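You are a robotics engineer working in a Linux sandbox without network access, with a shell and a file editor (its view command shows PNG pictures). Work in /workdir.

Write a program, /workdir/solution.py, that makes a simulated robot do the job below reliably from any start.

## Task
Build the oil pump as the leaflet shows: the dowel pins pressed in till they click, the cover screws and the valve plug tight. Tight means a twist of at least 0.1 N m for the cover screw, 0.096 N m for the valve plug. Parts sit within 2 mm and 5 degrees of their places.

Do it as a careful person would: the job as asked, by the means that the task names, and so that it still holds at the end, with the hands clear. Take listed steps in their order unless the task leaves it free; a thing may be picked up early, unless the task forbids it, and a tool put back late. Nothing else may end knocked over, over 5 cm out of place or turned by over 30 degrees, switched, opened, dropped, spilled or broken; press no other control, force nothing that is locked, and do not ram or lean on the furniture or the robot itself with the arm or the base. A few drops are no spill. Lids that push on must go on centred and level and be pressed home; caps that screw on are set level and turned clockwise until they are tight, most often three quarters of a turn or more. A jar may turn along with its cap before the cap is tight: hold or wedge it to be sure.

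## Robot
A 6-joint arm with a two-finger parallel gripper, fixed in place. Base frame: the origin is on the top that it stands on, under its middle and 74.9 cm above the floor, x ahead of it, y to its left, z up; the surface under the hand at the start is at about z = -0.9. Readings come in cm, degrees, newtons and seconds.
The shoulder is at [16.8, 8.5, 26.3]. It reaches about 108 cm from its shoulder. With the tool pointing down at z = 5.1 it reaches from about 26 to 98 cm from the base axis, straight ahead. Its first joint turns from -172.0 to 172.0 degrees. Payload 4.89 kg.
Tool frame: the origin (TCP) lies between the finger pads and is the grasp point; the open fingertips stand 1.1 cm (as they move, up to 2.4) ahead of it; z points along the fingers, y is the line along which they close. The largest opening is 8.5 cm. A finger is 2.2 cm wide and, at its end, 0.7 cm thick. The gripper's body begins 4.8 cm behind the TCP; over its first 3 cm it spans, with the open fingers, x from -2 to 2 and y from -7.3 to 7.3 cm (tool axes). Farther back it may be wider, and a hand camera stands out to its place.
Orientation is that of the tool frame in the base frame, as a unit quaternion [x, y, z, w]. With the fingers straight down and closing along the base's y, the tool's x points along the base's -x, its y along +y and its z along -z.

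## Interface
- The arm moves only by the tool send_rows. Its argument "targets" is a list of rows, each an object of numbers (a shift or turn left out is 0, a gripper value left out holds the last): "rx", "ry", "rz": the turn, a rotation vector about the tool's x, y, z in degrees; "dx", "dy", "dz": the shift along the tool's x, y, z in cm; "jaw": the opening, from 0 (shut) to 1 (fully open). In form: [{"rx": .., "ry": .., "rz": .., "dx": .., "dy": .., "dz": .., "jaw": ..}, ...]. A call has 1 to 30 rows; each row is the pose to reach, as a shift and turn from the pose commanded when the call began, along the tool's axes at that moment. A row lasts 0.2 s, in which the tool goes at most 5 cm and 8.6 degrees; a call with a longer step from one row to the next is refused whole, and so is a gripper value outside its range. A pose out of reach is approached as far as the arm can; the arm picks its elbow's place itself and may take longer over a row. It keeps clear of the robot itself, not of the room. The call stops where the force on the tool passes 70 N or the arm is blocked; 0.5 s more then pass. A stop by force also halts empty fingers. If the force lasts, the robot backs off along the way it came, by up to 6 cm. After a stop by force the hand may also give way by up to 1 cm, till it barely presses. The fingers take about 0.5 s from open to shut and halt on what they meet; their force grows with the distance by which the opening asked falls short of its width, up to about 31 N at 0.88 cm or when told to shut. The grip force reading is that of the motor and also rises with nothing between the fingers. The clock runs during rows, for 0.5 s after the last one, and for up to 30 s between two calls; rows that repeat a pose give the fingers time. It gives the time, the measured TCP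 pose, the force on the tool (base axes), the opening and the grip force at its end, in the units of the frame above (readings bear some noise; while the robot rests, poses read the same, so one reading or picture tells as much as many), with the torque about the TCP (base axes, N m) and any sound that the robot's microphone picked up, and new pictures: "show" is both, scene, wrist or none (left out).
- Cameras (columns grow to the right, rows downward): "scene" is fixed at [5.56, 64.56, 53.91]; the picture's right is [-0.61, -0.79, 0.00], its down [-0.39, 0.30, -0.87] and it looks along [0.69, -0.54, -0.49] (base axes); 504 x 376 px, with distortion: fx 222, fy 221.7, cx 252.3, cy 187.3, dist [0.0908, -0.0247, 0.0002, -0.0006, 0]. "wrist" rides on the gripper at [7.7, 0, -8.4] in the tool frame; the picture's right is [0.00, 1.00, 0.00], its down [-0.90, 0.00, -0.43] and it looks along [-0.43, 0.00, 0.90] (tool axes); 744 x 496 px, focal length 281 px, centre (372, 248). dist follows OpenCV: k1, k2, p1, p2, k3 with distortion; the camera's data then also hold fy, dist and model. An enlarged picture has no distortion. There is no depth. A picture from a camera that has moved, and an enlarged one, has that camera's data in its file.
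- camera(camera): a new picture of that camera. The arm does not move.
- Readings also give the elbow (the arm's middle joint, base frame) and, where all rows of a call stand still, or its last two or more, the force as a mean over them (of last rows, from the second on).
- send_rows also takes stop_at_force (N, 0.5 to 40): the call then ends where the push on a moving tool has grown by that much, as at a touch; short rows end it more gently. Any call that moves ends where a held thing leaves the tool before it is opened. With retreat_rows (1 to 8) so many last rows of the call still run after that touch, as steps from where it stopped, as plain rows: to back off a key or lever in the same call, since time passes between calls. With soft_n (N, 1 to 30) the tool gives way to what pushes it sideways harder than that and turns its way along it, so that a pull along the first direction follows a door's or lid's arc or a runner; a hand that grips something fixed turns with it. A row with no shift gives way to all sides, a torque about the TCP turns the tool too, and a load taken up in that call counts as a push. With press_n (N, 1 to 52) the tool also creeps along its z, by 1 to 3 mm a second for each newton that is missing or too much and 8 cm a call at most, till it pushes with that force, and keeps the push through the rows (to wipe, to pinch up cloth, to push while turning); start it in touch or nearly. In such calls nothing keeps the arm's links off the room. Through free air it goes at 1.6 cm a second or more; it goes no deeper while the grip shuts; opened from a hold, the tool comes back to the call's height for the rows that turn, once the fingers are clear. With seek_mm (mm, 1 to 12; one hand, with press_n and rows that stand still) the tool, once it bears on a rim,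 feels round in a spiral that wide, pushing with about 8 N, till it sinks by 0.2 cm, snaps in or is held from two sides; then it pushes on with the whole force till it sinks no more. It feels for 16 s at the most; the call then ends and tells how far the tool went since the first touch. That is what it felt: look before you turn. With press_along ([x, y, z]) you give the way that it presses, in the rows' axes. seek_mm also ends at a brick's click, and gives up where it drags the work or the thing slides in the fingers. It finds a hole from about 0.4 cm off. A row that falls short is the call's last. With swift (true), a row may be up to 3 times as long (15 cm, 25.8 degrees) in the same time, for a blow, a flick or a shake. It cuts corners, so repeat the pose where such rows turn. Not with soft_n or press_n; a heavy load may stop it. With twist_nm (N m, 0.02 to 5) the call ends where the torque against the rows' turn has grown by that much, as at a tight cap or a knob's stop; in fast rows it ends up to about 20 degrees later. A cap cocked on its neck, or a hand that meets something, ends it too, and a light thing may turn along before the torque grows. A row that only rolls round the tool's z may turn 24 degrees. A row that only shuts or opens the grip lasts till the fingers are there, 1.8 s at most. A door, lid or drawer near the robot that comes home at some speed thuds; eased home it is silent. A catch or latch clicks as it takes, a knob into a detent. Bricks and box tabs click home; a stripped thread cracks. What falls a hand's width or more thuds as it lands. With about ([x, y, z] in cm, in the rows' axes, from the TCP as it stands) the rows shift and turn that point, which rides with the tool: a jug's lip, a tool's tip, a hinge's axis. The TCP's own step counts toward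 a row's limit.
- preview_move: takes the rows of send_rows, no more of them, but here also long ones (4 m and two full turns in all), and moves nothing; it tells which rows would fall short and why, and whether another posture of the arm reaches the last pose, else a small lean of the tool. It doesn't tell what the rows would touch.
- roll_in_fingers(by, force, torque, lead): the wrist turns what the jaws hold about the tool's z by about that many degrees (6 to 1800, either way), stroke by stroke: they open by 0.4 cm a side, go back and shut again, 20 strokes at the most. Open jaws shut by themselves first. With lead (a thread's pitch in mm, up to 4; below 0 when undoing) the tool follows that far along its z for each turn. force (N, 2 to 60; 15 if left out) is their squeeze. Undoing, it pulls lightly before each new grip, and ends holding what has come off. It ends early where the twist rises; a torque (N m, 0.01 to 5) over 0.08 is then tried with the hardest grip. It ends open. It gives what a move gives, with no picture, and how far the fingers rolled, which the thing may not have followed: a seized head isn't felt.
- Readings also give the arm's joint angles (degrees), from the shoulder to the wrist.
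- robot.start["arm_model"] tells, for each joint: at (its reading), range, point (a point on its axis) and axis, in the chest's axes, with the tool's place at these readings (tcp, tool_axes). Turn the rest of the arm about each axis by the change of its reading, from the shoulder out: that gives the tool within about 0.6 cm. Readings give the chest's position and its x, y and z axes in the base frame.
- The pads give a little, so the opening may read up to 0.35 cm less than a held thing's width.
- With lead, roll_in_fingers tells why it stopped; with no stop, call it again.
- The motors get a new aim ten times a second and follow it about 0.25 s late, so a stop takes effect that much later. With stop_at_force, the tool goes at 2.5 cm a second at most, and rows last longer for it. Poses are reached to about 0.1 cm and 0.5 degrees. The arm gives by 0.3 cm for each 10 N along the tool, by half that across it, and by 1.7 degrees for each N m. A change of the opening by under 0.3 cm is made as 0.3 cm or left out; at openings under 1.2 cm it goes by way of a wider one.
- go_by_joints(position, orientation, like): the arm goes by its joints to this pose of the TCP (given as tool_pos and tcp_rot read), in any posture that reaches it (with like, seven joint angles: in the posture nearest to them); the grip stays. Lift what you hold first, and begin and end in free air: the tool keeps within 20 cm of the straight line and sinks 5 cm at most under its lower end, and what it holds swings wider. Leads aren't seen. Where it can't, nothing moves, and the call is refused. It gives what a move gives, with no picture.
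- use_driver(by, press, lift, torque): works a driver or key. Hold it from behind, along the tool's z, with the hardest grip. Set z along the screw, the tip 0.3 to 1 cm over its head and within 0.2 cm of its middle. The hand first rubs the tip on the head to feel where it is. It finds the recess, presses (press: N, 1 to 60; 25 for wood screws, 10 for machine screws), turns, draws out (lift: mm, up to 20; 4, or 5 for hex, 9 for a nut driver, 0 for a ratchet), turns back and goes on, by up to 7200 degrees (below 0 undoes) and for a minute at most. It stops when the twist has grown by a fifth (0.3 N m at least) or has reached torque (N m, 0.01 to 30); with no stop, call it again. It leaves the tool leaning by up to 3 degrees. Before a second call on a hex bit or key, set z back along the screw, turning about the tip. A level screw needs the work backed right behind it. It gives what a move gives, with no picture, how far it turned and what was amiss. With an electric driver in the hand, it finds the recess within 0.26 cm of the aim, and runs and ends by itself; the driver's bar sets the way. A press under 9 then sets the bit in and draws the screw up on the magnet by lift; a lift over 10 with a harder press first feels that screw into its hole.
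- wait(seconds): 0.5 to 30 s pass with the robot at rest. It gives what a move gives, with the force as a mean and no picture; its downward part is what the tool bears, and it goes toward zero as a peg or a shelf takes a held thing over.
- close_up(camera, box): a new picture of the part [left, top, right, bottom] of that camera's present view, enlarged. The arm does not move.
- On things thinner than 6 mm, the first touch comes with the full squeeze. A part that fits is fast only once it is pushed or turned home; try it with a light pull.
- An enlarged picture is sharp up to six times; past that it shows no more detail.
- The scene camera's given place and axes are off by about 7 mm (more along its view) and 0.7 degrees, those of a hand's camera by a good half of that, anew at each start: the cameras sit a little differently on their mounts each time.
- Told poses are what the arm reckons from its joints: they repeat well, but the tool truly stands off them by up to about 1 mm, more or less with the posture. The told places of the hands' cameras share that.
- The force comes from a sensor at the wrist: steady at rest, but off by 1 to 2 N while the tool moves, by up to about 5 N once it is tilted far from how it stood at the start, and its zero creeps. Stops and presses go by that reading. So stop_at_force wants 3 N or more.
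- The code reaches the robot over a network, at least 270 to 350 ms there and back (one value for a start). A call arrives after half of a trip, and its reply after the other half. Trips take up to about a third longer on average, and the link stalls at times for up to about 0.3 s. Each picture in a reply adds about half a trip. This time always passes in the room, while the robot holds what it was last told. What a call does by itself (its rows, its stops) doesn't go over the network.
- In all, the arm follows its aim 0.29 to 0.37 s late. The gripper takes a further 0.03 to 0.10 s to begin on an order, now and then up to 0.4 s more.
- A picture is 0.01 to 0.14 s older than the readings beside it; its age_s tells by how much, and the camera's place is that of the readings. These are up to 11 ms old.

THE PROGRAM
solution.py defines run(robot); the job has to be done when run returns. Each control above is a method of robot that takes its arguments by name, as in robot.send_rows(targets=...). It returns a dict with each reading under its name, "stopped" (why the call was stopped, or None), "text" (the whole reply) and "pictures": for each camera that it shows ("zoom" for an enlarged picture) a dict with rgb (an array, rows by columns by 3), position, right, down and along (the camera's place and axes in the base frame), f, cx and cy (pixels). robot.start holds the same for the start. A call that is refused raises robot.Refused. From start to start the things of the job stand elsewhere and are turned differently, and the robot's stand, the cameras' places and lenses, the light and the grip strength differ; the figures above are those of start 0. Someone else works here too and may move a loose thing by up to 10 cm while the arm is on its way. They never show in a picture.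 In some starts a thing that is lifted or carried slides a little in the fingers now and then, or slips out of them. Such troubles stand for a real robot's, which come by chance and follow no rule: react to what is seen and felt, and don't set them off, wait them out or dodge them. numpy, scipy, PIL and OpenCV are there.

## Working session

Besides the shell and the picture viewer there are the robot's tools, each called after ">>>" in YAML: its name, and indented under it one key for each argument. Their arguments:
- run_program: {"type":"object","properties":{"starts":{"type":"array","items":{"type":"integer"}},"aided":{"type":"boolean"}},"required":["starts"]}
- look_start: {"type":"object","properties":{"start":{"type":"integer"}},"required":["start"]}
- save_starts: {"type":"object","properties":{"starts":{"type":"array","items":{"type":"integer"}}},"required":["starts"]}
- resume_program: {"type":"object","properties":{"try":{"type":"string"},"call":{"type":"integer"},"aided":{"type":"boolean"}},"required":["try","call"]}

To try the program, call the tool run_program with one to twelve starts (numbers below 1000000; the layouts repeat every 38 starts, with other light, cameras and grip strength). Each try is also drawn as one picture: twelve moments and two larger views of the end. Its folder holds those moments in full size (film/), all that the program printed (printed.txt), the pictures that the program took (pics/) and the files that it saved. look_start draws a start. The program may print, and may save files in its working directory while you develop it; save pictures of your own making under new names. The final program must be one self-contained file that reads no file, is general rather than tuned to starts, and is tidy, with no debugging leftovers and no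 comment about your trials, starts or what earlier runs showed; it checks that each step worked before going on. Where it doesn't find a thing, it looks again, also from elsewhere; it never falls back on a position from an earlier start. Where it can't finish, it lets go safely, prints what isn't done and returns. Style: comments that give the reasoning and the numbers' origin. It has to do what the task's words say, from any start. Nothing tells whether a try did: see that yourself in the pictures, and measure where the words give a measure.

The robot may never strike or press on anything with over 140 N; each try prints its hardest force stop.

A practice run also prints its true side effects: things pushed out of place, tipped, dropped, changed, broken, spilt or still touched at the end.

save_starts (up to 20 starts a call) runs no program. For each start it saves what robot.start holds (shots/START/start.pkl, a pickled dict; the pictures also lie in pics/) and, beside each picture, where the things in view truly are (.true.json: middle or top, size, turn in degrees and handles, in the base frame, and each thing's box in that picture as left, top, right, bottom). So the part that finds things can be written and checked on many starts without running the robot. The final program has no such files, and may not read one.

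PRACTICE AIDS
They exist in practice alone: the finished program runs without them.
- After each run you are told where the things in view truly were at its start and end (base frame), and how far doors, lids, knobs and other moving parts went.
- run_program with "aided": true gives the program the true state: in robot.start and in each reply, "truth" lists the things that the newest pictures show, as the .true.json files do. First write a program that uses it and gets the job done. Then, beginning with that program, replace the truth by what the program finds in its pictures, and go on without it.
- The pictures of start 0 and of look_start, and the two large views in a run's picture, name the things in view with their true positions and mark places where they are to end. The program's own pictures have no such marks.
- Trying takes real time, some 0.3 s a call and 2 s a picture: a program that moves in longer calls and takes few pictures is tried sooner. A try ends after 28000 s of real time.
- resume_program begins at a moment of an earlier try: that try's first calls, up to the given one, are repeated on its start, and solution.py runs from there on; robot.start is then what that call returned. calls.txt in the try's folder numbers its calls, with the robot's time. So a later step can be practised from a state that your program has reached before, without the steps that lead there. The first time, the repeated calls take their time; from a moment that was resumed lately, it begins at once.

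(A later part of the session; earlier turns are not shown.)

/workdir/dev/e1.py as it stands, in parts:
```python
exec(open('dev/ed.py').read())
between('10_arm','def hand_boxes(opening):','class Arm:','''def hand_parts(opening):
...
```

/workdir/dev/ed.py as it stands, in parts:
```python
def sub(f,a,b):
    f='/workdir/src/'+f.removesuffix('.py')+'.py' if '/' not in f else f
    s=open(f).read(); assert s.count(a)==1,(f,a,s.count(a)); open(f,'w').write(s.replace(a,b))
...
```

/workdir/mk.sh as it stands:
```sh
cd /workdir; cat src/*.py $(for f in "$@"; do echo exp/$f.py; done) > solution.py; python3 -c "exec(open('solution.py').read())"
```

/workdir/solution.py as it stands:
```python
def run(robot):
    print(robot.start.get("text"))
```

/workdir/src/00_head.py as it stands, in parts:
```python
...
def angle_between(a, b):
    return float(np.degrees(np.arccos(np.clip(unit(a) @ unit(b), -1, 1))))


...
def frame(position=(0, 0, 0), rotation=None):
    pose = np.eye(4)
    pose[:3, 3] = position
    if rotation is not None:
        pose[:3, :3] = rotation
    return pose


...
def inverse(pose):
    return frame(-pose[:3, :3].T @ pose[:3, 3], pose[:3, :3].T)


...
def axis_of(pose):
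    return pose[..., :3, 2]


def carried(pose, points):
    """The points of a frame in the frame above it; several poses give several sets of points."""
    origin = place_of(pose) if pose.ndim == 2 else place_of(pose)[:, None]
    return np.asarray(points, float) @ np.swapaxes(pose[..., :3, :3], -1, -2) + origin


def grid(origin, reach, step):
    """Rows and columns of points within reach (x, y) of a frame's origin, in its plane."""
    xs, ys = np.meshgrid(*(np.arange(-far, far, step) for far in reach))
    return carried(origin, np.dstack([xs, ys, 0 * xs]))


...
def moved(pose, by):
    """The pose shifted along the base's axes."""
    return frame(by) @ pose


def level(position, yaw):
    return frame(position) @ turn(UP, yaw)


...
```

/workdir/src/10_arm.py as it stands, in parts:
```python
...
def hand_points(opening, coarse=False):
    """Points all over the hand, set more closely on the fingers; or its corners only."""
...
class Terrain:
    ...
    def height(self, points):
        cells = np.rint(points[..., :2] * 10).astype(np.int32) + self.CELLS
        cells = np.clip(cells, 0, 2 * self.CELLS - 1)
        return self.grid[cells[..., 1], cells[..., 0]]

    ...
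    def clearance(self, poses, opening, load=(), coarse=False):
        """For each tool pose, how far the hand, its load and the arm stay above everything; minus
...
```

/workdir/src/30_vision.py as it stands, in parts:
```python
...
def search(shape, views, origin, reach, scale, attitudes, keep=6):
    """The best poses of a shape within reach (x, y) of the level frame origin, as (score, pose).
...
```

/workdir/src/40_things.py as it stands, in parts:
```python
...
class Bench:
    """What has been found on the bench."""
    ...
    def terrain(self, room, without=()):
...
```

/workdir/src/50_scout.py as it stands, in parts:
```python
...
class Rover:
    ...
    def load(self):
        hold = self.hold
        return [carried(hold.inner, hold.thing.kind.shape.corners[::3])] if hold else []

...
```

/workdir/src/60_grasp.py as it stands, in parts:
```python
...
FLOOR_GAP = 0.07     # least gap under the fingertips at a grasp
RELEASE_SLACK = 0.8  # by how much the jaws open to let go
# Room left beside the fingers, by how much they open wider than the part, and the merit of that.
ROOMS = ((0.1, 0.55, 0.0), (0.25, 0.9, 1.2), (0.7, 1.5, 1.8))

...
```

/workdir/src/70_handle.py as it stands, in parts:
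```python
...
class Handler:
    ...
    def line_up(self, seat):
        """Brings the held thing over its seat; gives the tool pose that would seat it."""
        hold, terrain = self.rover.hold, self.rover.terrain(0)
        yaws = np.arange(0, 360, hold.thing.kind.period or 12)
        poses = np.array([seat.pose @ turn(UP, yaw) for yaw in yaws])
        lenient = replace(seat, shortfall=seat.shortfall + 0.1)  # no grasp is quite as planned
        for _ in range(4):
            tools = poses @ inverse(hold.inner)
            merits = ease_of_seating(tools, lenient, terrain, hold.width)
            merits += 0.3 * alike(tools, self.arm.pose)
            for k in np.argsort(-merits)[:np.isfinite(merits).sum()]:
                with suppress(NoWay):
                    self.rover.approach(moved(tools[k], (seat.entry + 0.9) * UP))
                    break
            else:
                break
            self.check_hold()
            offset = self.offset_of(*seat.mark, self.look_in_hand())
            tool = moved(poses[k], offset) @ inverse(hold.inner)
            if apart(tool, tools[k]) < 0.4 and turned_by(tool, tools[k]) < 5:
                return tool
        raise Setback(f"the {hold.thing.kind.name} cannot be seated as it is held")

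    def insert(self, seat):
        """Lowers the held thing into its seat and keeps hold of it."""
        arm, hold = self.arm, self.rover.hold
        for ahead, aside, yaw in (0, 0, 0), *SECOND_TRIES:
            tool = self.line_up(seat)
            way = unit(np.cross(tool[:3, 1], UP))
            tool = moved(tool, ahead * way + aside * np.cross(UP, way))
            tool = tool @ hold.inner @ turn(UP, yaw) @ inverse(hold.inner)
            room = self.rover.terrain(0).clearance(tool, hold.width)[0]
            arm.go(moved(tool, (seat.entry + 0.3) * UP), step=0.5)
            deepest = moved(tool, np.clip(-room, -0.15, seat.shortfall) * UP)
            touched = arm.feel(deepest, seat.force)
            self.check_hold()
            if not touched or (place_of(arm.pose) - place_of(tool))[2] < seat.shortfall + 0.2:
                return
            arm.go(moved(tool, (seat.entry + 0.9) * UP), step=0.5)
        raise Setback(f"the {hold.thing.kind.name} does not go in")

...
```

>>> resume_program:
  try: "046_start14039"
  call: 570

```text
start 14039: the program ran to its end; ended at 832 s after 0 calls; force stops 1, the hardest at 155 N; side effects: op driver is still touched; picture: runs/051_start14039/film.png
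truly, at the start (base frame, cm): outer rotor middle [81.2, -27.9, 4.0], turned 134.0 degrees; inner rotor middle [67.4, -19.5, 2.8], turned 144.0 degrees; pump cover middle [67.2, -32.8, 1.3], turned -19.0 degrees; relief plunger middle [52.7, -21.6, 0.9], turned 77.0 degrees; relief spring middle [69.2, -0.5, 0.9], turned -46.0 degrees; dowel pin middle [51.6, -26.7, 0.3], turned -83.0 degrees; dowel pin middle [54.3, -12.7, 1.1], turned 91.0 degrees; cover screw middle [60.9, 15.0, 0.3], turned 167.0 degrees; valve plug middle [32.1, 15.9, 0.9], turned -161.0 degrees; leaflet middle [32.0, -24.6, 13.2], turned 131.0 degrees
truly, at the end (base frame, cm): pump cover middle [61.9, -12.8, 7.3], turned 129.0 degrees; relief plunger middle [52.7, -21.6, 0.9], turned 77.0 degrees; relief spring middle [69.2, -0.5, 0.9], turned -46.0 degrees; dowel pin middle [63.2, -16.0, 6.1], turned -115.0 degrees; dowel pin middle [59.1, -10.9, 6.1], turned -179.0 degrees; cover screw middle [62.2, -8.7, 6.5], turned 148.0 degrees; cover screw middle [66.0, -13.6, 6.5], turned -6.0 degrees; cover screw middle [59.4, -14.9, 6.5], turned -77.0 degrees; valve plug middle [32.1, 15.9, 0.9], turned -161.0 degrees; stubby screwdriver middle [59.5, -14.5, 13.1], turned 89.0 degrees; rotor block middle [79.7, -24.4, 1.3], turned 114.0 degrees; screwdriver stand middle [39.0, -3.9, 2.0], turned 134.0 degrees; leaflet middle [32.0, -24.6, 13.2], turned 131.0 degrees; screw block middle [47.4, 7.9, 0.7], turned 128.0 degrees
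time: 832.3
tool_pos: [59.5, -14.81, 17.55]
tcp_rot: [1.0, -0.001, -0.011, 0.002]
ft_force: [-0.7, 0.7, 0.4]
wrist_torque: [-0.12, -0.1, 0.01]
opening: 3.2
finger_force: 41.2
joint angles: [-29.1, 19.0, 0.0, 109.7, 127.7, 90.8, 151.0]
elbow: [18.4, -6.09, 66.5]
joints allow a turn about the tool's z of: [20.0, -320.0]
chest position: [-0.01, -0.0, 26.29]
chest axes: [[1.0, 0.0, 0.0], [0.0, 1.0, 0.0], [0.0, 0.0, 1.0]]
stops so far: 1, the hardest at 155 N
```

>>> resume_program:
  try: "046_start14039"
  call: 430

```text
start 14039: the program ran to its end; ended at 629 s after 0 calls; force stops 0; side effects: op cover is still touched; picture: runs/052_start14039/film.png
truly, at the start (base frame, cm): outer rotor middle [81.2, -27.9, 4.0], turned 134.0 degrees; inner rotor middle [67.4, -19.5, 2.8], turned 144.0 degrees; pump cover middle [67.2, -32.8, 1.3], turned -19.0 degrees; relief plunger middle [52.7, -21.6, 0.9], turned 77.0 degrees; relief spring middle [69.2, -0.5, 0.9], turned -46.0 degrees; dowel pin middle [51.6, -26.7, 0.3], turned -83.0 degrees; dowel pin middle [54.3, -12.7, 1.1], turned 91.0 degrees; cover screw middle [60.9, 15.0, 0.3], turned 167.0 degrees; valve plug middle [32.1, 15.9, 0.9], turned -161.0 degrees; leaflet middle [32.0, -24.6, 13.2], turned 131.0 degrees
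truly, at the end (base frame, cm): pump cover middle [62.0, -12.9, 7.3], turned 129.0 degrees; relief plunger middle [52.7, -21.6, 0.9], turned 77.0 degrees; relief spring middle [69.2, -0.5, 0.9], turned -46.0 degrees; dowel pin middle [59.2, -10.9, 6.1], turned -178.0 degrees; cover screw middle [71.3, -8.8, 0.3], turned -32.0 degrees; valve plug middle [32.1, 15.9, 0.9], turned -161.0 degrees; rotor block middle [79.7, -24.4, 1.3], turned 114.0 degrees; stubby screwdriver middle [38.8, -4.2, 5.5], turned -131.0 degrees; screwdriver stand middle [39.0, -3.9, 2.0], turned 134.0 degrees; screw block middle [47.4, 7.9, 0.7], turned 128.0 degrees; leaflet middle [32.0, -24.6, 13.2], turned 131.0 degrees
time: 629.3
tool_pos: [62.23, -12.2, 9.23]
tcp_rot: [0.338, 0.941, -0.001, -0.003]
ft_force: [-3.0, 0.7, 5.2]
wrist_torque: [0.03, -0.13, 0.02]
opening: 2.76
finger_force: 41.1
joint angles: [-25.7, 29.2, 0.0, 110.5, 139.4, 90.1, 13.8]
elbow: [25.0, -8.39, 63.4]
joints allow a turn about the tool's z of: [160.0, -190.0]
chest position: [-0.01, -0.0, 26.29]
chest axes: [[1.0, 0.0, 0.0001], [0.0, 1.0, 0.0], [-0.0001, 0.0, 1.0]]
```

>>> resume_program:
  try: "046_start14039"
  call: 501

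```text
start 14039: the program ran to its end; ended at 735 s after 0 calls; force stops 1, the hardest at 155 N; side effects: op screw1 is still touched; picture: runs/053_start14039/film.png
truly, at the start (base frame, cm): outer rotor middle [81.2, -27.9, 4.0], turned 134.0 degrees; inner rotor middle [67.4, -19.5, 2.8], turned 144.0 degrees; pump cover middle [67.2, -32.8, 1.3], turned -19.0 degrees; relief plunger middle [52.7, -21.6, 0.9], turned 77.0 degrees; relief spring middle [69.2, -0.5, 0.9], turned -46.0 degrees; dowel pin middle [51.6, -26.7, 0.3], turned -83.0 degrees; dowel pin middle [54.3, -12.7, 1.1], turned 91.0 degrees; cover screw middle [60.9, 15.0, 0.3], turned 167.0 degrees; valve plug middle [32.1, 15.9, 0.9], turned -161.0 degrees; leaflet middle [32.0, -24.6, 13.2], turned 131.0 degrees
truly, at the end (base frame, cm): pump cover middle [61.9, -12.8, 7.3], turned 129.0 degrees; relief plunger middle [52.7, -21.6, 0.9], turned 77.0 degrees; relief spring middle [69.2, -0.5, 0.9], turned -46.0 degrees; dowel pin middle [59.1, -10.9, 6.1], turned -179.0 degrees; cover screw middle [40.9, 23.5, 0.3], turned 142.0 degrees; cover screw middle [66.0, -13.6, 6.5], turned -5.0 degrees; cover screw middle [59.4, -14.9, 6.5], turned -77.0 degrees; valve plug middle [32.1, 15.9, 0.9], turned -161.0 degrees; rotor block middle [79.7, -24.4, 1.3], turned 114.0 degrees; stubby screwdriver middle [38.8, -4.2, 5.5], turned -131.0 degrees; screw block middle [47.4, 7.9, 0.7], turned 128.0 degrees; screwdriver stand middle [39.0, -3.9, 2.0], turned 134.0 degrees; leaflet middle [32.0, -24.6, 13.2], turned 131.0 degrees
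time: 734.6
tool_pos: [67.74, -13.18, 8.98]
tcp_rot: [0.961, 0.1, -0.255, 0.021]
ft_force: [-2.1, 0.7, 0.5]
wrist_torque: [-0.08, -0.24, 0.08]
opening: 1.04
finger_force: 41.4
joint angles: [-18.8, 46.9, 0.0, 75.3, 95.8, 104.2, 152.6]
elbow: [35.6, -9.39, 55.4]
joints allow a turn about the tool's z of: [20.0, -320.0]
chest position: [-0.01, -0.0, 26.29]
chest axes: [[1.0, 0.0, 0.0], [0.0, 1.0, 0.0], [0.0, 0.0, 1.0]]
stops so far: 1, the hardest at 155 N
stopped in row 12: the force on the tool changed by as much as was asked; the commanded pose now lies on the row's line, as far along as the tool got
```

>>> resume_program:
  try: "046_start14039"
  call: 465

```text
start 14039: the program ran to its end; ended at 680 s after 0 calls; force stops 0; side effects: op screw2 is still touched; picture: runs/054_start14039/film.png
truly, at the start (base frame, cm): outer rotor middle [81.2, -27.9, 4.0], turned 134.0 degrees; inner rotor middle [67.4, -19.5, 2.8], turned 144.0 degrees; pump cover middle [67.2, -32.8, 1.3], turned -19.0 degrees; relief plunger middle [52.7, -21.6, 0.9], turned 77.0 degrees; relief spring middle [69.2, -0.5, 0.9], turned -46.0 degrees; dowel pin middle [51.6, -26.7, 0.3], turned -83.0 degrees; dowel pin middle [54.3, -12.7, 1.1], turned 91.0 degrees; cover screw middle [60.9, 15.0, 0.3], turned 167.0 degrees; valve plug middle [32.1, 15.9, 0.9], turned -161.0 degrees; leaflet middle [32.0, -24.6, 13.2], turned 131.0 degrees
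truly, at the end (base frame, cm): pump cover middle [62.0, -12.9, 7.3], turned 129.0 degrees; relief plunger middle [52.7, -21.6, 0.9], turned 77.0 degrees; dowel pin middle [63.2, -16.0, 6.1], turned -115.0 degrees; dowel pin middle [59.2, -10.9, 6.1], turned -178.0 degrees; cover screw middle [40.9, 23.5, 0.3], turned 142.0 degrees; cover screw middle [60.9, 15.0, 0.3], turned 167.0 degrees; cover screw middle [59.4, -14.9, 6.5], turned -78.0 degrees; valve plug middle [32.1, 15.9, 0.9], turned -161.0 degrees; rotor block middle [79.7, -24.4, 1.3], turned 114.0 degrees; stubby screwdriver middle [38.8, -4.2, 5.5], turned -131.0 degrees; screwdriver stand middle [39.0, -3.9, 2.0], turned 134.0 degrees; leaflet middle [32.0, -24.6, 13.2], turned 131.0 degrees; screw block middle [47.4, 7.9, 0.7], turned 128.0 degrees
time: 679.8
tool_pos: [59.21, -16.67, 8.87]
tcp_rot: [-0.644, 0.719, 0.175, 0.194]
ft_force: [-0.6, 2.0, 2.8]
wrist_torque: [-0.39, 0.12, 0.05]
opening: 1.04
finger_force: 41.4
joint angles: [-42.1, 31.9, 0.0, 106.6, 119.5, 65.9, -129.9]
elbow: [23.1, -14.49, 62.4]
joints allow a turn about the tool's z of: [300.0, -40.0]
chest position: [-0.01, -0.0, 26.29]
chest axes: [[1.0, 0.0, 0.0], [0.0, 1.0, 0.0], [0.0, 0.0, 1.0]]
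stopped in row 11: the force on the tool changed by as much as was asked; the commanded pose now lies on the row's line, as far along as the tool got
```

>>> resume_program:
  try: "046_start14039"
  call: 500

```text
start 14039: the program ran to its end; ended at 731 s after 0 calls; force stops 1, the hardest at 155 N; side effects: op screw1 is still touched; picture: runs/055_start14039/film.png
truly, at the start (base frame, cm): outer rotor middle [81.2, -27.9, 4.0], turned 134.0 degrees; inner rotor middle [67.4, -19.5, 2.8], turned 144.0 degrees; pump cover middle [67.2, -32.8, 1.3], turned -19.0 degrees; relief plunger middle [52.7, -21.6, 0.9], turned 77.0 degrees; relief spring middle [69.2, -0.5, 0.9], turned -46.0 degrees; dowel pin middle [51.6, -26.7, 0.3], turned -83.0 degrees; dowel pin middle [54.3, -12.7, 1.1], turned 91.0 degrees; cover screw middle [60.9, 15.0, 0.3], turned 167.0 degrees; valve plug middle [32.1, 15.9, 0.9], turned -161.0 degrees; leaflet middle [32.0, -24.6, 13.2], turned 131.0 degrees
truly, at the end (base frame, cm): pump cover middle [61.9, -12.8, 7.3], turned 129.0 degrees; relief plunger middle [52.7, -21.6, 0.9], turned 77.0 degrees; relief spring middle [69.2, -0.5, 0.9], turned -46.0 degrees; dowel pin middle [59.1, -10.9, 6.1], turned -179.0 degrees; cover screw middle [40.9, 23.5, 0.3], turned 142.0 degrees; cover screw middle [66.1, -13.5, 8.0], turned -4.0 degrees; cover screw middle [59.4, -14.9, 6.5], turned -77.0 degrees; valve plug middle [32.1, 15.9, 0.9], turned -161.0 degrees; rotor block middle [79.7, -24.4, 1.3], turned 114.0 degrees; stubby screwdriver middle [38.8, -4.2, 5.5], turned -131.0 degrees; screw block middle [47.4, 7.9, 0.7], turned 128.0 degrees; screwdriver stand middle [39.0, -3.9, 2.0],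 turned 134.0 degrees; leaflet middle [32.0, -24.6, 13.2], turned 131.0 degrees
time: 731.2
tool_pos: [67.83, -13.06, 10.48]
tcp_rot: [0.961, 0.1, -0.256, 0.021]
ft_force: [-1.0, 0.4, 0.4]
wrist_torque: [-0.01, -0.15, 0.03]
opening: 1.04
finger_force: 41.4
joint angles: [-18.7, 45.9, 0.0, 74.6, 94.0, 104.1, 152.7]
elbow: [35.1, -9.09, 55.9]
joints allow a turn about the tool's z of: [20.0, -320.0]
chest position: [-0.01, -0.0, 26.29]
chest axes: [[1.0, 0.0, 0.0], [0.0, 1.0, 0.0], [0.0, 0.0, 1.0]]
stops so far: 1, the hardest at 155 N
```

>>> resume_program:
  try: "046_start14039"
  call: 466

```text
start 14039: the program ran to its end; ended at 681 s after 0 calls; force stops 1, the hardest at 155 N; side effects: none; picture: runs/056_start14039/film.png
truly, at the start (base frame, cm): outer rotor middle [81.2, -27.9, 4.0], turned 134.0 degrees; inner rotor middle [67.4, -19.5, 2.8], turned 144.0 degrees; pump cover middle [67.2, -32.8, 1.3], turned -19.0 degrees; relief plunger middle [52.7, -21.6, 0.9], turned 77.0 degrees; relief spring middle [69.2, -0.5, 0.9], turned -46.0 degrees; dowel pin middle [51.6, -26.7, 0.3], turned -83.0 degrees; dowel pin middle [54.3, -12.7, 1.1], turned 91.0 degrees; cover screw middle [60.9, 15.0, 0.3], turned 167.0 degrees; valve plug middle [32.1, 15.9, 0.9], turned -161.0 degrees; leaflet middle [32.0, -24.6, 13.2], turned 131.0 degrees
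truly, at the end (base frame, cm): pump cover middle [61.9, -12.8, 7.3], turned 129.0 degrees; relief plunger middle [52.7, -21.6, 0.9], turned 77.0 degrees; dowel pin middle [63.2, -16.0, 6.1], turned -115.0 degrees; dowel pin middle [59.1, -10.9, 6.1], turned -179.0 degrees; cover screw middle [60.9, 15.0, 0.3], turned 167.0 degrees; cover screw middle [59.4, -14.9, 6.5], turned -77.0 degrees; valve plug middle [32.1, 15.9, 0.9], turned -161.0 degrees; rotor block middle [79.7, -24.4, 1.3], turned 114.0 degrees; stubby screwdriver middle [38.8, -4.2, 5.5], turned -131.0 degrees; screwdriver stand middle [39.0, -3.9, 2.0], turned 134.0 degrees; leaflet middle [32.0, -24.6, 13.2], turned 131.0 degrees; screw block middle [47.4, 7.9, 0.7], turned 128.0 degrees
time: 681.0
tool_pos: [59.23, -16.7, 8.91]
tcp_rot: [-0.645, 0.718, 0.173, 0.198]
ft_force: [-0.4, 1.2, 2.7]
mean force: [-1.9, 0.06, 10.13]
wrist_torque: [-0.38, -0.02, -0.01]
opening: 1.85
finger_force: 0.2
joint angles: [-42.2, 31.8, 0.0, 106.9, 119.9, 65.6, -130.2]
elbow: [23.0, -14.49, 62.39]
joints allow a turn about the tool's z of: [300.0, -40.0]
chest position: [-0.01, -0.0, 26.29]
chest axes: [[1.0, 0.0, 0.0001], [0.0, 1.0, -0.0001], [-0.0001, 0.0001, 1.0]]
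stops so far: 1, the hardest at 155 N
stopped in row 1: the force on the tool passed its limit at 155 N (the readings are from after the stop); the commanded pose is now the measured one
```

```bash
cd /workdir && bash mk.sh && cat > /tmp/g.py <<'E'
exec(open('/workdir/solution.py').read())
np.set_printoptions(precision=2,suppress=True,linewidth=170)
T=frame([59.21,-16.67,8.87],Rotation.from_quat([-0.644,0.719,0.175,0.194]).as_matrix())
print(T)
# pump from true screw places
S=np.array([[62.2,-8.7],[66.0,-13.6],[59.4,-14.9]])
import itertools
best=None
for perm in itertools.permutations(range(3)):
    f=lambda p:(carried(level((p[0],p[1],0),p[2]),np.array(SCREW_HOLES))[:,:2]-S[list(perm)]).ravel()
    r=least_squares(f,[62,-12,129])
    if best is None or r.cost<best.cost: best=r
print(best.x,best.cost)
P=level((best.x[0],best.x[1],5.88),best.x[2])
b=Bench(); b.floor=-0.14; b.add(PUMP,P); b.add(COVER,P@frame(SHAFT))
for h in DOWEL_HOLES: b.add(DOWEL,P@frame(h+0.15*UP))
print(inverse(P)@T)
for room in 0,0.1,0.2:
    t=b.terrain(room)
    print(room,[ (o,round(float(t.clearance(T,o)[0]),2)) for o in (1.04,1.3,1.6,1.85,2.2,2.6,3)])
import matplotlib; matplotlib.use('Agg'); import matplotlib.pyplot as plt
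t=b.terrain(0); g=grid(P,(7,7),0.05); H=t.height(g)-5.88
plt.figure(figsize=(9,9)); plt.imshow(H,extent=(-7,7,-7,7),origin='lower',vmin=-1,vmax=3)
for o,c in (1.04,'r'),(1.85,'w'):
    p=carried(inverse(P)@T,hand_points(round(o,1))); p=p[p[:,2]<0.75]; plt.plot(p[:,0],p[:,1],c+'.')
plt.savefig('/workdir/pics/g.png',dpi=80)
E
python3 /tmp/g.py; ls runs/046_start14039/pics | sed -n 1,6p; ls runs/056_start14039/film
```

```text
[[ -0.1   -0.99   0.05  59.21]
 [ -0.86   0.11   0.5  -16.67]
 [ -0.5    0.    -0.86   8.87]
 [  0.     0.     0.     1.  ]]
[ 62.39 -12.52 128.23] 0.0015384951565320085
[[-0.62  0.7   0.36 -1.3 ]
 [ 0.61  0.71 -0.35  5.07]
 [-0.5   0.   -0.86  2.99]
 [ 0.    0.    0.    1.  ]]
0 [(1.04, -0.07), (1.3, -0.07), (1.6, -0.06), (1.85, -0.06), (2.2, -0.11), (2.6, -0.09), (3, -0.06)]
0.1 [(1.04, -0.13), (1.3, -0.13), (1.6, -0.13), (1.85, -0.12), (2.2, -0.17), (2.6, -0.15), (3, -0.12)]
0.2 [(1.04, -0.19), (1.3, -0.19), (1.6, -0.19), (1.85, -0.18), (2.2, -0.17), (2.6, -0.27), (3, -0.25)]
000_scene.json
000_scene.png
000_wrist.json
000_wrist.png
004_wrist.json
004_wrist.png
00_677s.png
01_677s.png
02_677s.png
03_677s.png
04_677s.png
05_677s.png
06_681s.png
07_681s.png
08_681s.png
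09_681s.png
10_681s.png
11_681s.pngTraceback (most recent call last):
  File "/tmp/g.py", line 21, in <module>
    import matplotlib; matplotlib.use('Agg'); import matplotlib.pyplot as plt
    ^^^^^^^^^^^^^^^^^
ModuleNotFoundError: No module named 'matplotlib'
```

```bash
cd /workdir && grep -l "passed its limit" runs/*/log.txt runs/*/printed.txt 2>/dev/null; grep -h "passed its limit" runs/*/log.txt | cut -c1-220; cat > /tmp/h.py <<'E'
exec(open('/workdir/solution.py').read())
import glob,pickle,re,os
np.set_printoptions(precision=2,suppress=True,linewidth=170)
K={k.name:k for k in list(globals().values()) if isinstance(k,Kind)}
entry={'outer rotor':1.35,'inner rotor':4.05,'dowel pin':.56,'cover':1.55,'cover screw':1.11,'relief plunger':1.2,'relief spring':1.2,'valve plug':.3}
R={}
for run in sorted(glob.glob('/workdir/runs/04[235]_*')):
    if not os.path.exists(run+'/log.txt'): continue
    L=open(run+'/log.txt').read().split('\n')
    for i,l in enumerate(L):
        if 'in hand' in l and i+2<len(L) and ' mark ' in L[i+1] and ' feel ' in L[i+2]:
            n=int(l[1:].split()[0]); f=f'{run}/d/{n:04d}_hand.pkl'
            if not os.path.exists(f): continue
            d=pickle.load(open(f,'rb'))
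            if d['kind'] not in entry: continue
            m=re.search(r'feel (\w+) \[(.*?)\] F\[(.*?)\].* o([\d.]+)',L[i+2]); dz=float(m[2].split()[2]); o=float(m[4])
            sl=np.array(re.search(r'in hand \[(.*?)\]',l)[1].split(),float)
            b=Bench(); b.floor=d['floor']
            for nme,p,ft in d['things']:
                if ft or not K[nme].grips: b.add(K[nme],p)
            T0=moved(d['tool']@frame(-sl),-(entry[d['kind']]+.9)*UP); T=moved(T0,dz*UP)
            c=lambda room,T:min(b.terrain(room).clearance(T,w)[0] for w in(o,o+.4,o+.8))
            R.setdefault(d['kind'],[]).append((c(0,T),c(.1,T),dz,m[1]=='True',c(0,T0),c(.1,T0),angle_between(axis_of(T),-UP)))
for k,v in R.items():
    v=np.array(v); print(k,len(v))
    for j,nm in enumerate(['clr0','clr.1','dz','touch','seat clr0','seat clr.1','tilt']): print('   ',nm,np.percentile(v[:,j],[0,5,10,25,50,75,90,100]))
E
python3 /tmp/h.py
```

```text
runs/014_start0/printed.txt
runs/056_start14039/printed.txt
outer rotor 43
    clr0 [-0.07 -0.05 -0.04 -0.01  0.03  0.12  1.17  1.36]
    clr.1 [-0.07 -0.05 -0.04 -0.01  0.03  0.12  1.17  1.36]
    dz [-0.17 -0.14 -0.1  -0.07 -0.02  0.06  1.12  1.14]
    touch [0. 0. 0. 0. 0. 0. 1. 1.]
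    seat clr0 [-0.32 -0.04 -0.03 -0.01  0.05  0.11  0.16  0.41]
    seat clr.1 [-0.32 -0.04 -0.03 -0.01  0.05  0.11  0.16  0.41]
    tilt [ 0.    0.11  0.11  0.16  0.23  0.32  0.75 15.11]
inner rotor 36
    clr0 [-0.05 -0.01  0.03  0.05  0.1   0.13  0.18  0.47]
    clr.1 [-0.05 -0.01  0.03  0.05  0.1   0.13  0.18  0.47]
    dz [-0.17 -0.15 -0.14 -0.13 -0.1  -0.07 -0.04  0.13]
    touch [0. 0. 0. 0. 0. 0. 0. 1.]
    seat clr0 [-0.05  0.07  0.13  0.14  0.17  0.22  0.28  0.6 ]
    seat clr.1 [-0.05  0.07  0.13  0.14  0.17  0.22  0.28  0.6 ]
    tilt [ 0.11  0.11  0.11  0.11  0.2   0.26 15.25 75.05]
dowel pin 74
    clr0 [0.15 0.18 0.2  0.29 0.42 0.53 0.6  1.06]
    clr.1 [0.02 0.1  0.13 0.23 0.34 0.45 0.54 1.06]
    dz [0.04 0.07 0.08 0.11 0.17 0.23 0.28 0.62]
    touch [1. 1. 1. 1. 1. 1. 1. 1.]
    seat clr0 [-0.1  -0.    0.05  0.11  0.23  0.36  0.4   0.76]
    seat clr.1 [-0.19 -0.12 -0.02  0.06  0.18  0.29  0.35  0.76]
    tilt [29.68 29.83 29.9  29.99 37.75 38.13 45.08 76.77]
cover 35
    clr0 [0.51 0.83 0.84 0.89 0.93 0.99 1.25 1.59]
    clr.1 [0.22 0.83 0.84 0.88 0.92 0.99 1.23 1.59]
    dz [-0.04 -0.01 -0.01  0.01  0.03  0.05  0.06  0.14]
    touch [0. 0. 0. 0. 0. 0. 0. 1.]
    seat clr0 [0.5  0.77 0.8  0.85 0.89 0.97 1.24 1.63]
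    seat clr.1 [0.21 0.77 0.8  0.84 0.89 0.95 1.23 1.63]
    tilt [ 0.    0.    0.05  0.14  0.26  0.36 14.99 15.09]
cover screw 106
    clr0 [-0.17 -0.09 -0.05 -0.    0.06  0.15  0.28  0.75]
    clr.1 [-1.46 -0.27 -0.18 -0.08  0.    0.11  0.23  0.71]
    dz [-0.11 -0.08 -0.07 -0.05 -0.01  0.08  0.28  0.95]
    touch [0. 0. 0. 0. 1. 1. 1. 1.]
    seat clr0 [-0.56 -0.22 -0.13 -0.02  0.06  0.12  0.18  0.59]
    seat clr.1 [-1.45 -0.53 -0.29 -0.1  -0.01  0.08  0.16  0.59]
    tilt [ 0.11 29.79 29.85 29.93 30.19 74.85 74.99 75.18]
relief plunger 45
    clr0 [-0.15 -0.07 -0.05 -0.02  0.02  0.17  0.66  0.84]
    clr.1 [-0.21 -0.09 -0.07 -0.04  0.02  0.16  0.66  0.84]
    dz [-0.16  0.07  0.14  0.24  0.3   0.46  0.97  1.06]
    touch [0. 0. 0. 0. 0. 0. 1. 1.]
    seat clr0 [-0.5  -0.48 -0.46 -0.34 -0.27 -0.21 -0.14  0.36]
    seat clr.1 [-0.56 -0.51 -0.49 -0.34 -0.27 -0.21 -0.15  0.36]
    tilt [ 0.11  0.11  0.11  0.16  0.41 14.75 15.2  29.82]
relief spring 36
    clr0 [-0.04 -0.03 -0.03 -0.01  0.04  0.07  0.12  0.92]
    clr.1 [-0.04 -0.03 -0.03 -0.01  0.04  0.07  0.12  0.92]
    dz [-0.06 -0.01 -0.01  0.01  0.06  0.11  0.23  0.89]
    touch [0. 0. 0. 0. 0. 0. 0. 1.]
    seat clr0 [-0.48 -0.29 -0.21 -0.06 -0.01  0.03  0.06  0.12]
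    seat clr.1 [-0.48 -0.29 -0.21 -0.06 -0.01  0.03  0.06  0.12]
    tilt [ 0.11  0.11  0.11  0.16  0.26  0.33  9.91 74.8 ]
valve plug 35
    clr0 [0.16 0.75 0.92 0.95 0.99 1.03 1.06 1.09]
    clr.1 [0.01 0.71 0.92 0.95 0.99 1.03 1.06 1.09]
    dz [-0.03 -0.01  0.    0.02  0.03  0.04  0.06  0.09]
    touch [1. 1. 1. 1. 1. 1. 1. 1.]
    seat clr0 [0.1  0.71 0.86 0.91 0.98 1.   1.02 1.07]
    seat clr.1 [-0.05  0.68  0.86  0.91  0.98  1.    1.02  1.07]
    tilt [ 0.    0.11  0.13  0.16  0.26  0.26  0.35 37.8 ]
```

```bash
cd /workdir && cp -r src src_v6 && cat > /tmp/e.py <<'E'
exec(open('dev/ed.py').read())
sub('src/60_grasp.py','''RELEASE_SLACK = 0.8  # by how much the jaws open to let go
''','''RELEASE_SLACK = 0.8  # by how much the jaws open to let go
RELEASE_GAP = 0.15   # left under the fingers then: the arm's 0.1 of error and half as much again
''')
sub('src/70_handle.py','''        """Lowers the held thing into its seat and keeps hold of it."""
        arm, hold = self.arm, self.rover.hold
''','''        """Lowers the held thing into its seat and keeps hold of it. The fingers stop short of the
        seat's rim, because jaws that open while they bear on an edge can wedge hard against it."""
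        arm, hold, terrain = self.arm, self.rover.hold, self.rover.terrain(0.1)
        openings = hold.width + np.linspace(0, RELEASE_SLACK, 3)
''')
sub('src/70_handle.py','''            room = self.rover.terrain(0).clearance(tool, hold.width)[0]
            arm.go(moved(tool, (seat.entry + 0.3) * UP), step=0.5)
            deepest = moved(tool, np.clip(-room, -0.15, seat.shortfall) * UP)
''','''            room = min(terrain.clearance(tool, opening)[0] for opening in openings) - RELEASE_GAP
            arm.go(moved(tool, (seat.entry + 0.3) * UP), step=0.5)
            deepest = moved(tool, np.clip(-room, -0.15, seat.shortfall + 0.1) * UP)
''')
E
cat dev/ed.py | head -20; python3 /tmp/e.py && bash mk.sh dbg dbg2 && diff -r src src_v6; rm -rf runs/04[7-9]_* runs/05[0-6]_*
```

```text
def sub(f,a,b):
    f='/workdir/src/'+f.removesuffix('.py')+'.py' if '/' not in f else f
    s=open(f).read(); assert s.count(a)==1,(f,a,s.count(a)); open(f,'w').write(s.replace(a,b))
def between(f,a,b,new):
    f='/workdir/src/'+f.removesuffix('.py')+'.py' if '/' not in f else f
    s=open(f).read(); i=s.index(a); j=s.index(b,i) if b else len(s); open(f,'w').write(s[:i]+new+s[j:])

def line(name,prefix,new,n=1):
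    """replace n lines from the unique line starting with prefix; n=0 inserts after that line (+4 indent if it ends with ':')"""
    p=f'/workdir/src/{name}.py'; L=open(p).read().split('\n')
    k=[i for i,l in enumerate(L) if l.strip().startswith(prefix)]
    if len(k)!=1: print('FAIL',name,prefix,len(k)); return
    k=k[0]; ind=L[k][:len(L[k])-len(L[k].lstrip())]
    if n==0:
        while not L[k].rstrip().endswith(':'): k+=1
        ind+='    '; k+=1
    if n==-1: n=0
    L[k:k+n]=[ind+l if l else '' for l in new.split('\n')]
    open(p,'w').write('\n'.join(L))
diff -r src/60_grasp.py src_v6/60_grasp.py
8d7
< RELEASE_GAP = 0.15   # left under the fingers then: the arm's 0.1 of error and half as much again
diff -r src/70_handle.py src_v6/70_handle.py
206,209c206,207
<         """Lowers the held thing into its seat and keeps hold of it. The fingers stop short of the
<         seat's rim, because jaws that open while they bear on an edge can wedge hard against it."""
<         arm, hold, terrain = self.arm, self.rover.hold, self.rover.terrain(0.1)
<         openings = hold.width + np.linspace(0, RELEASE_SLACK, 3)
---
>         """Lowers the held thing into its seat and keeps hold of it."""
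>         arm, hold = self.arm, self.rover.hold
215c213
<             room = min(terrain.clearance(tool, opening)[0] for opening in openings) - RELEASE_GAP
---
>             room = self.rover.terrain(0).clearance(tool, hold.width)[0]
217c215
<             deepest = moved(tool, np.clip(-room, -0.15, seat.shortfall + 0.1) * UP)
---
>             deepest = moved(tool, np.clip(-room, -0.15, seat.shortfall) * UP)
```

```bash
cd /workdir && cat > /tmp/e.py <<'E'
exec(open('dev/ed.py').read())
sub('src/70_handle.py','''        hold, terrain = self.rover.hold, self.rover.terrain(0)
        yaws =''','''        hold, terrain = self.rover.hold, self.rover.terrain(0.1)
        yaws =''')
sub('src/70_handle.py','''shortfall=seat.shortfall + 0.1)  # no grasp''','''shortfall=seat.shortfall + 0.15)  # no grasp''')
E
python3 /tmp/e.py && bash mk.sh dbg dbg2 && awk 'length>100' src/*.py | wc -l
```

```text
0
```

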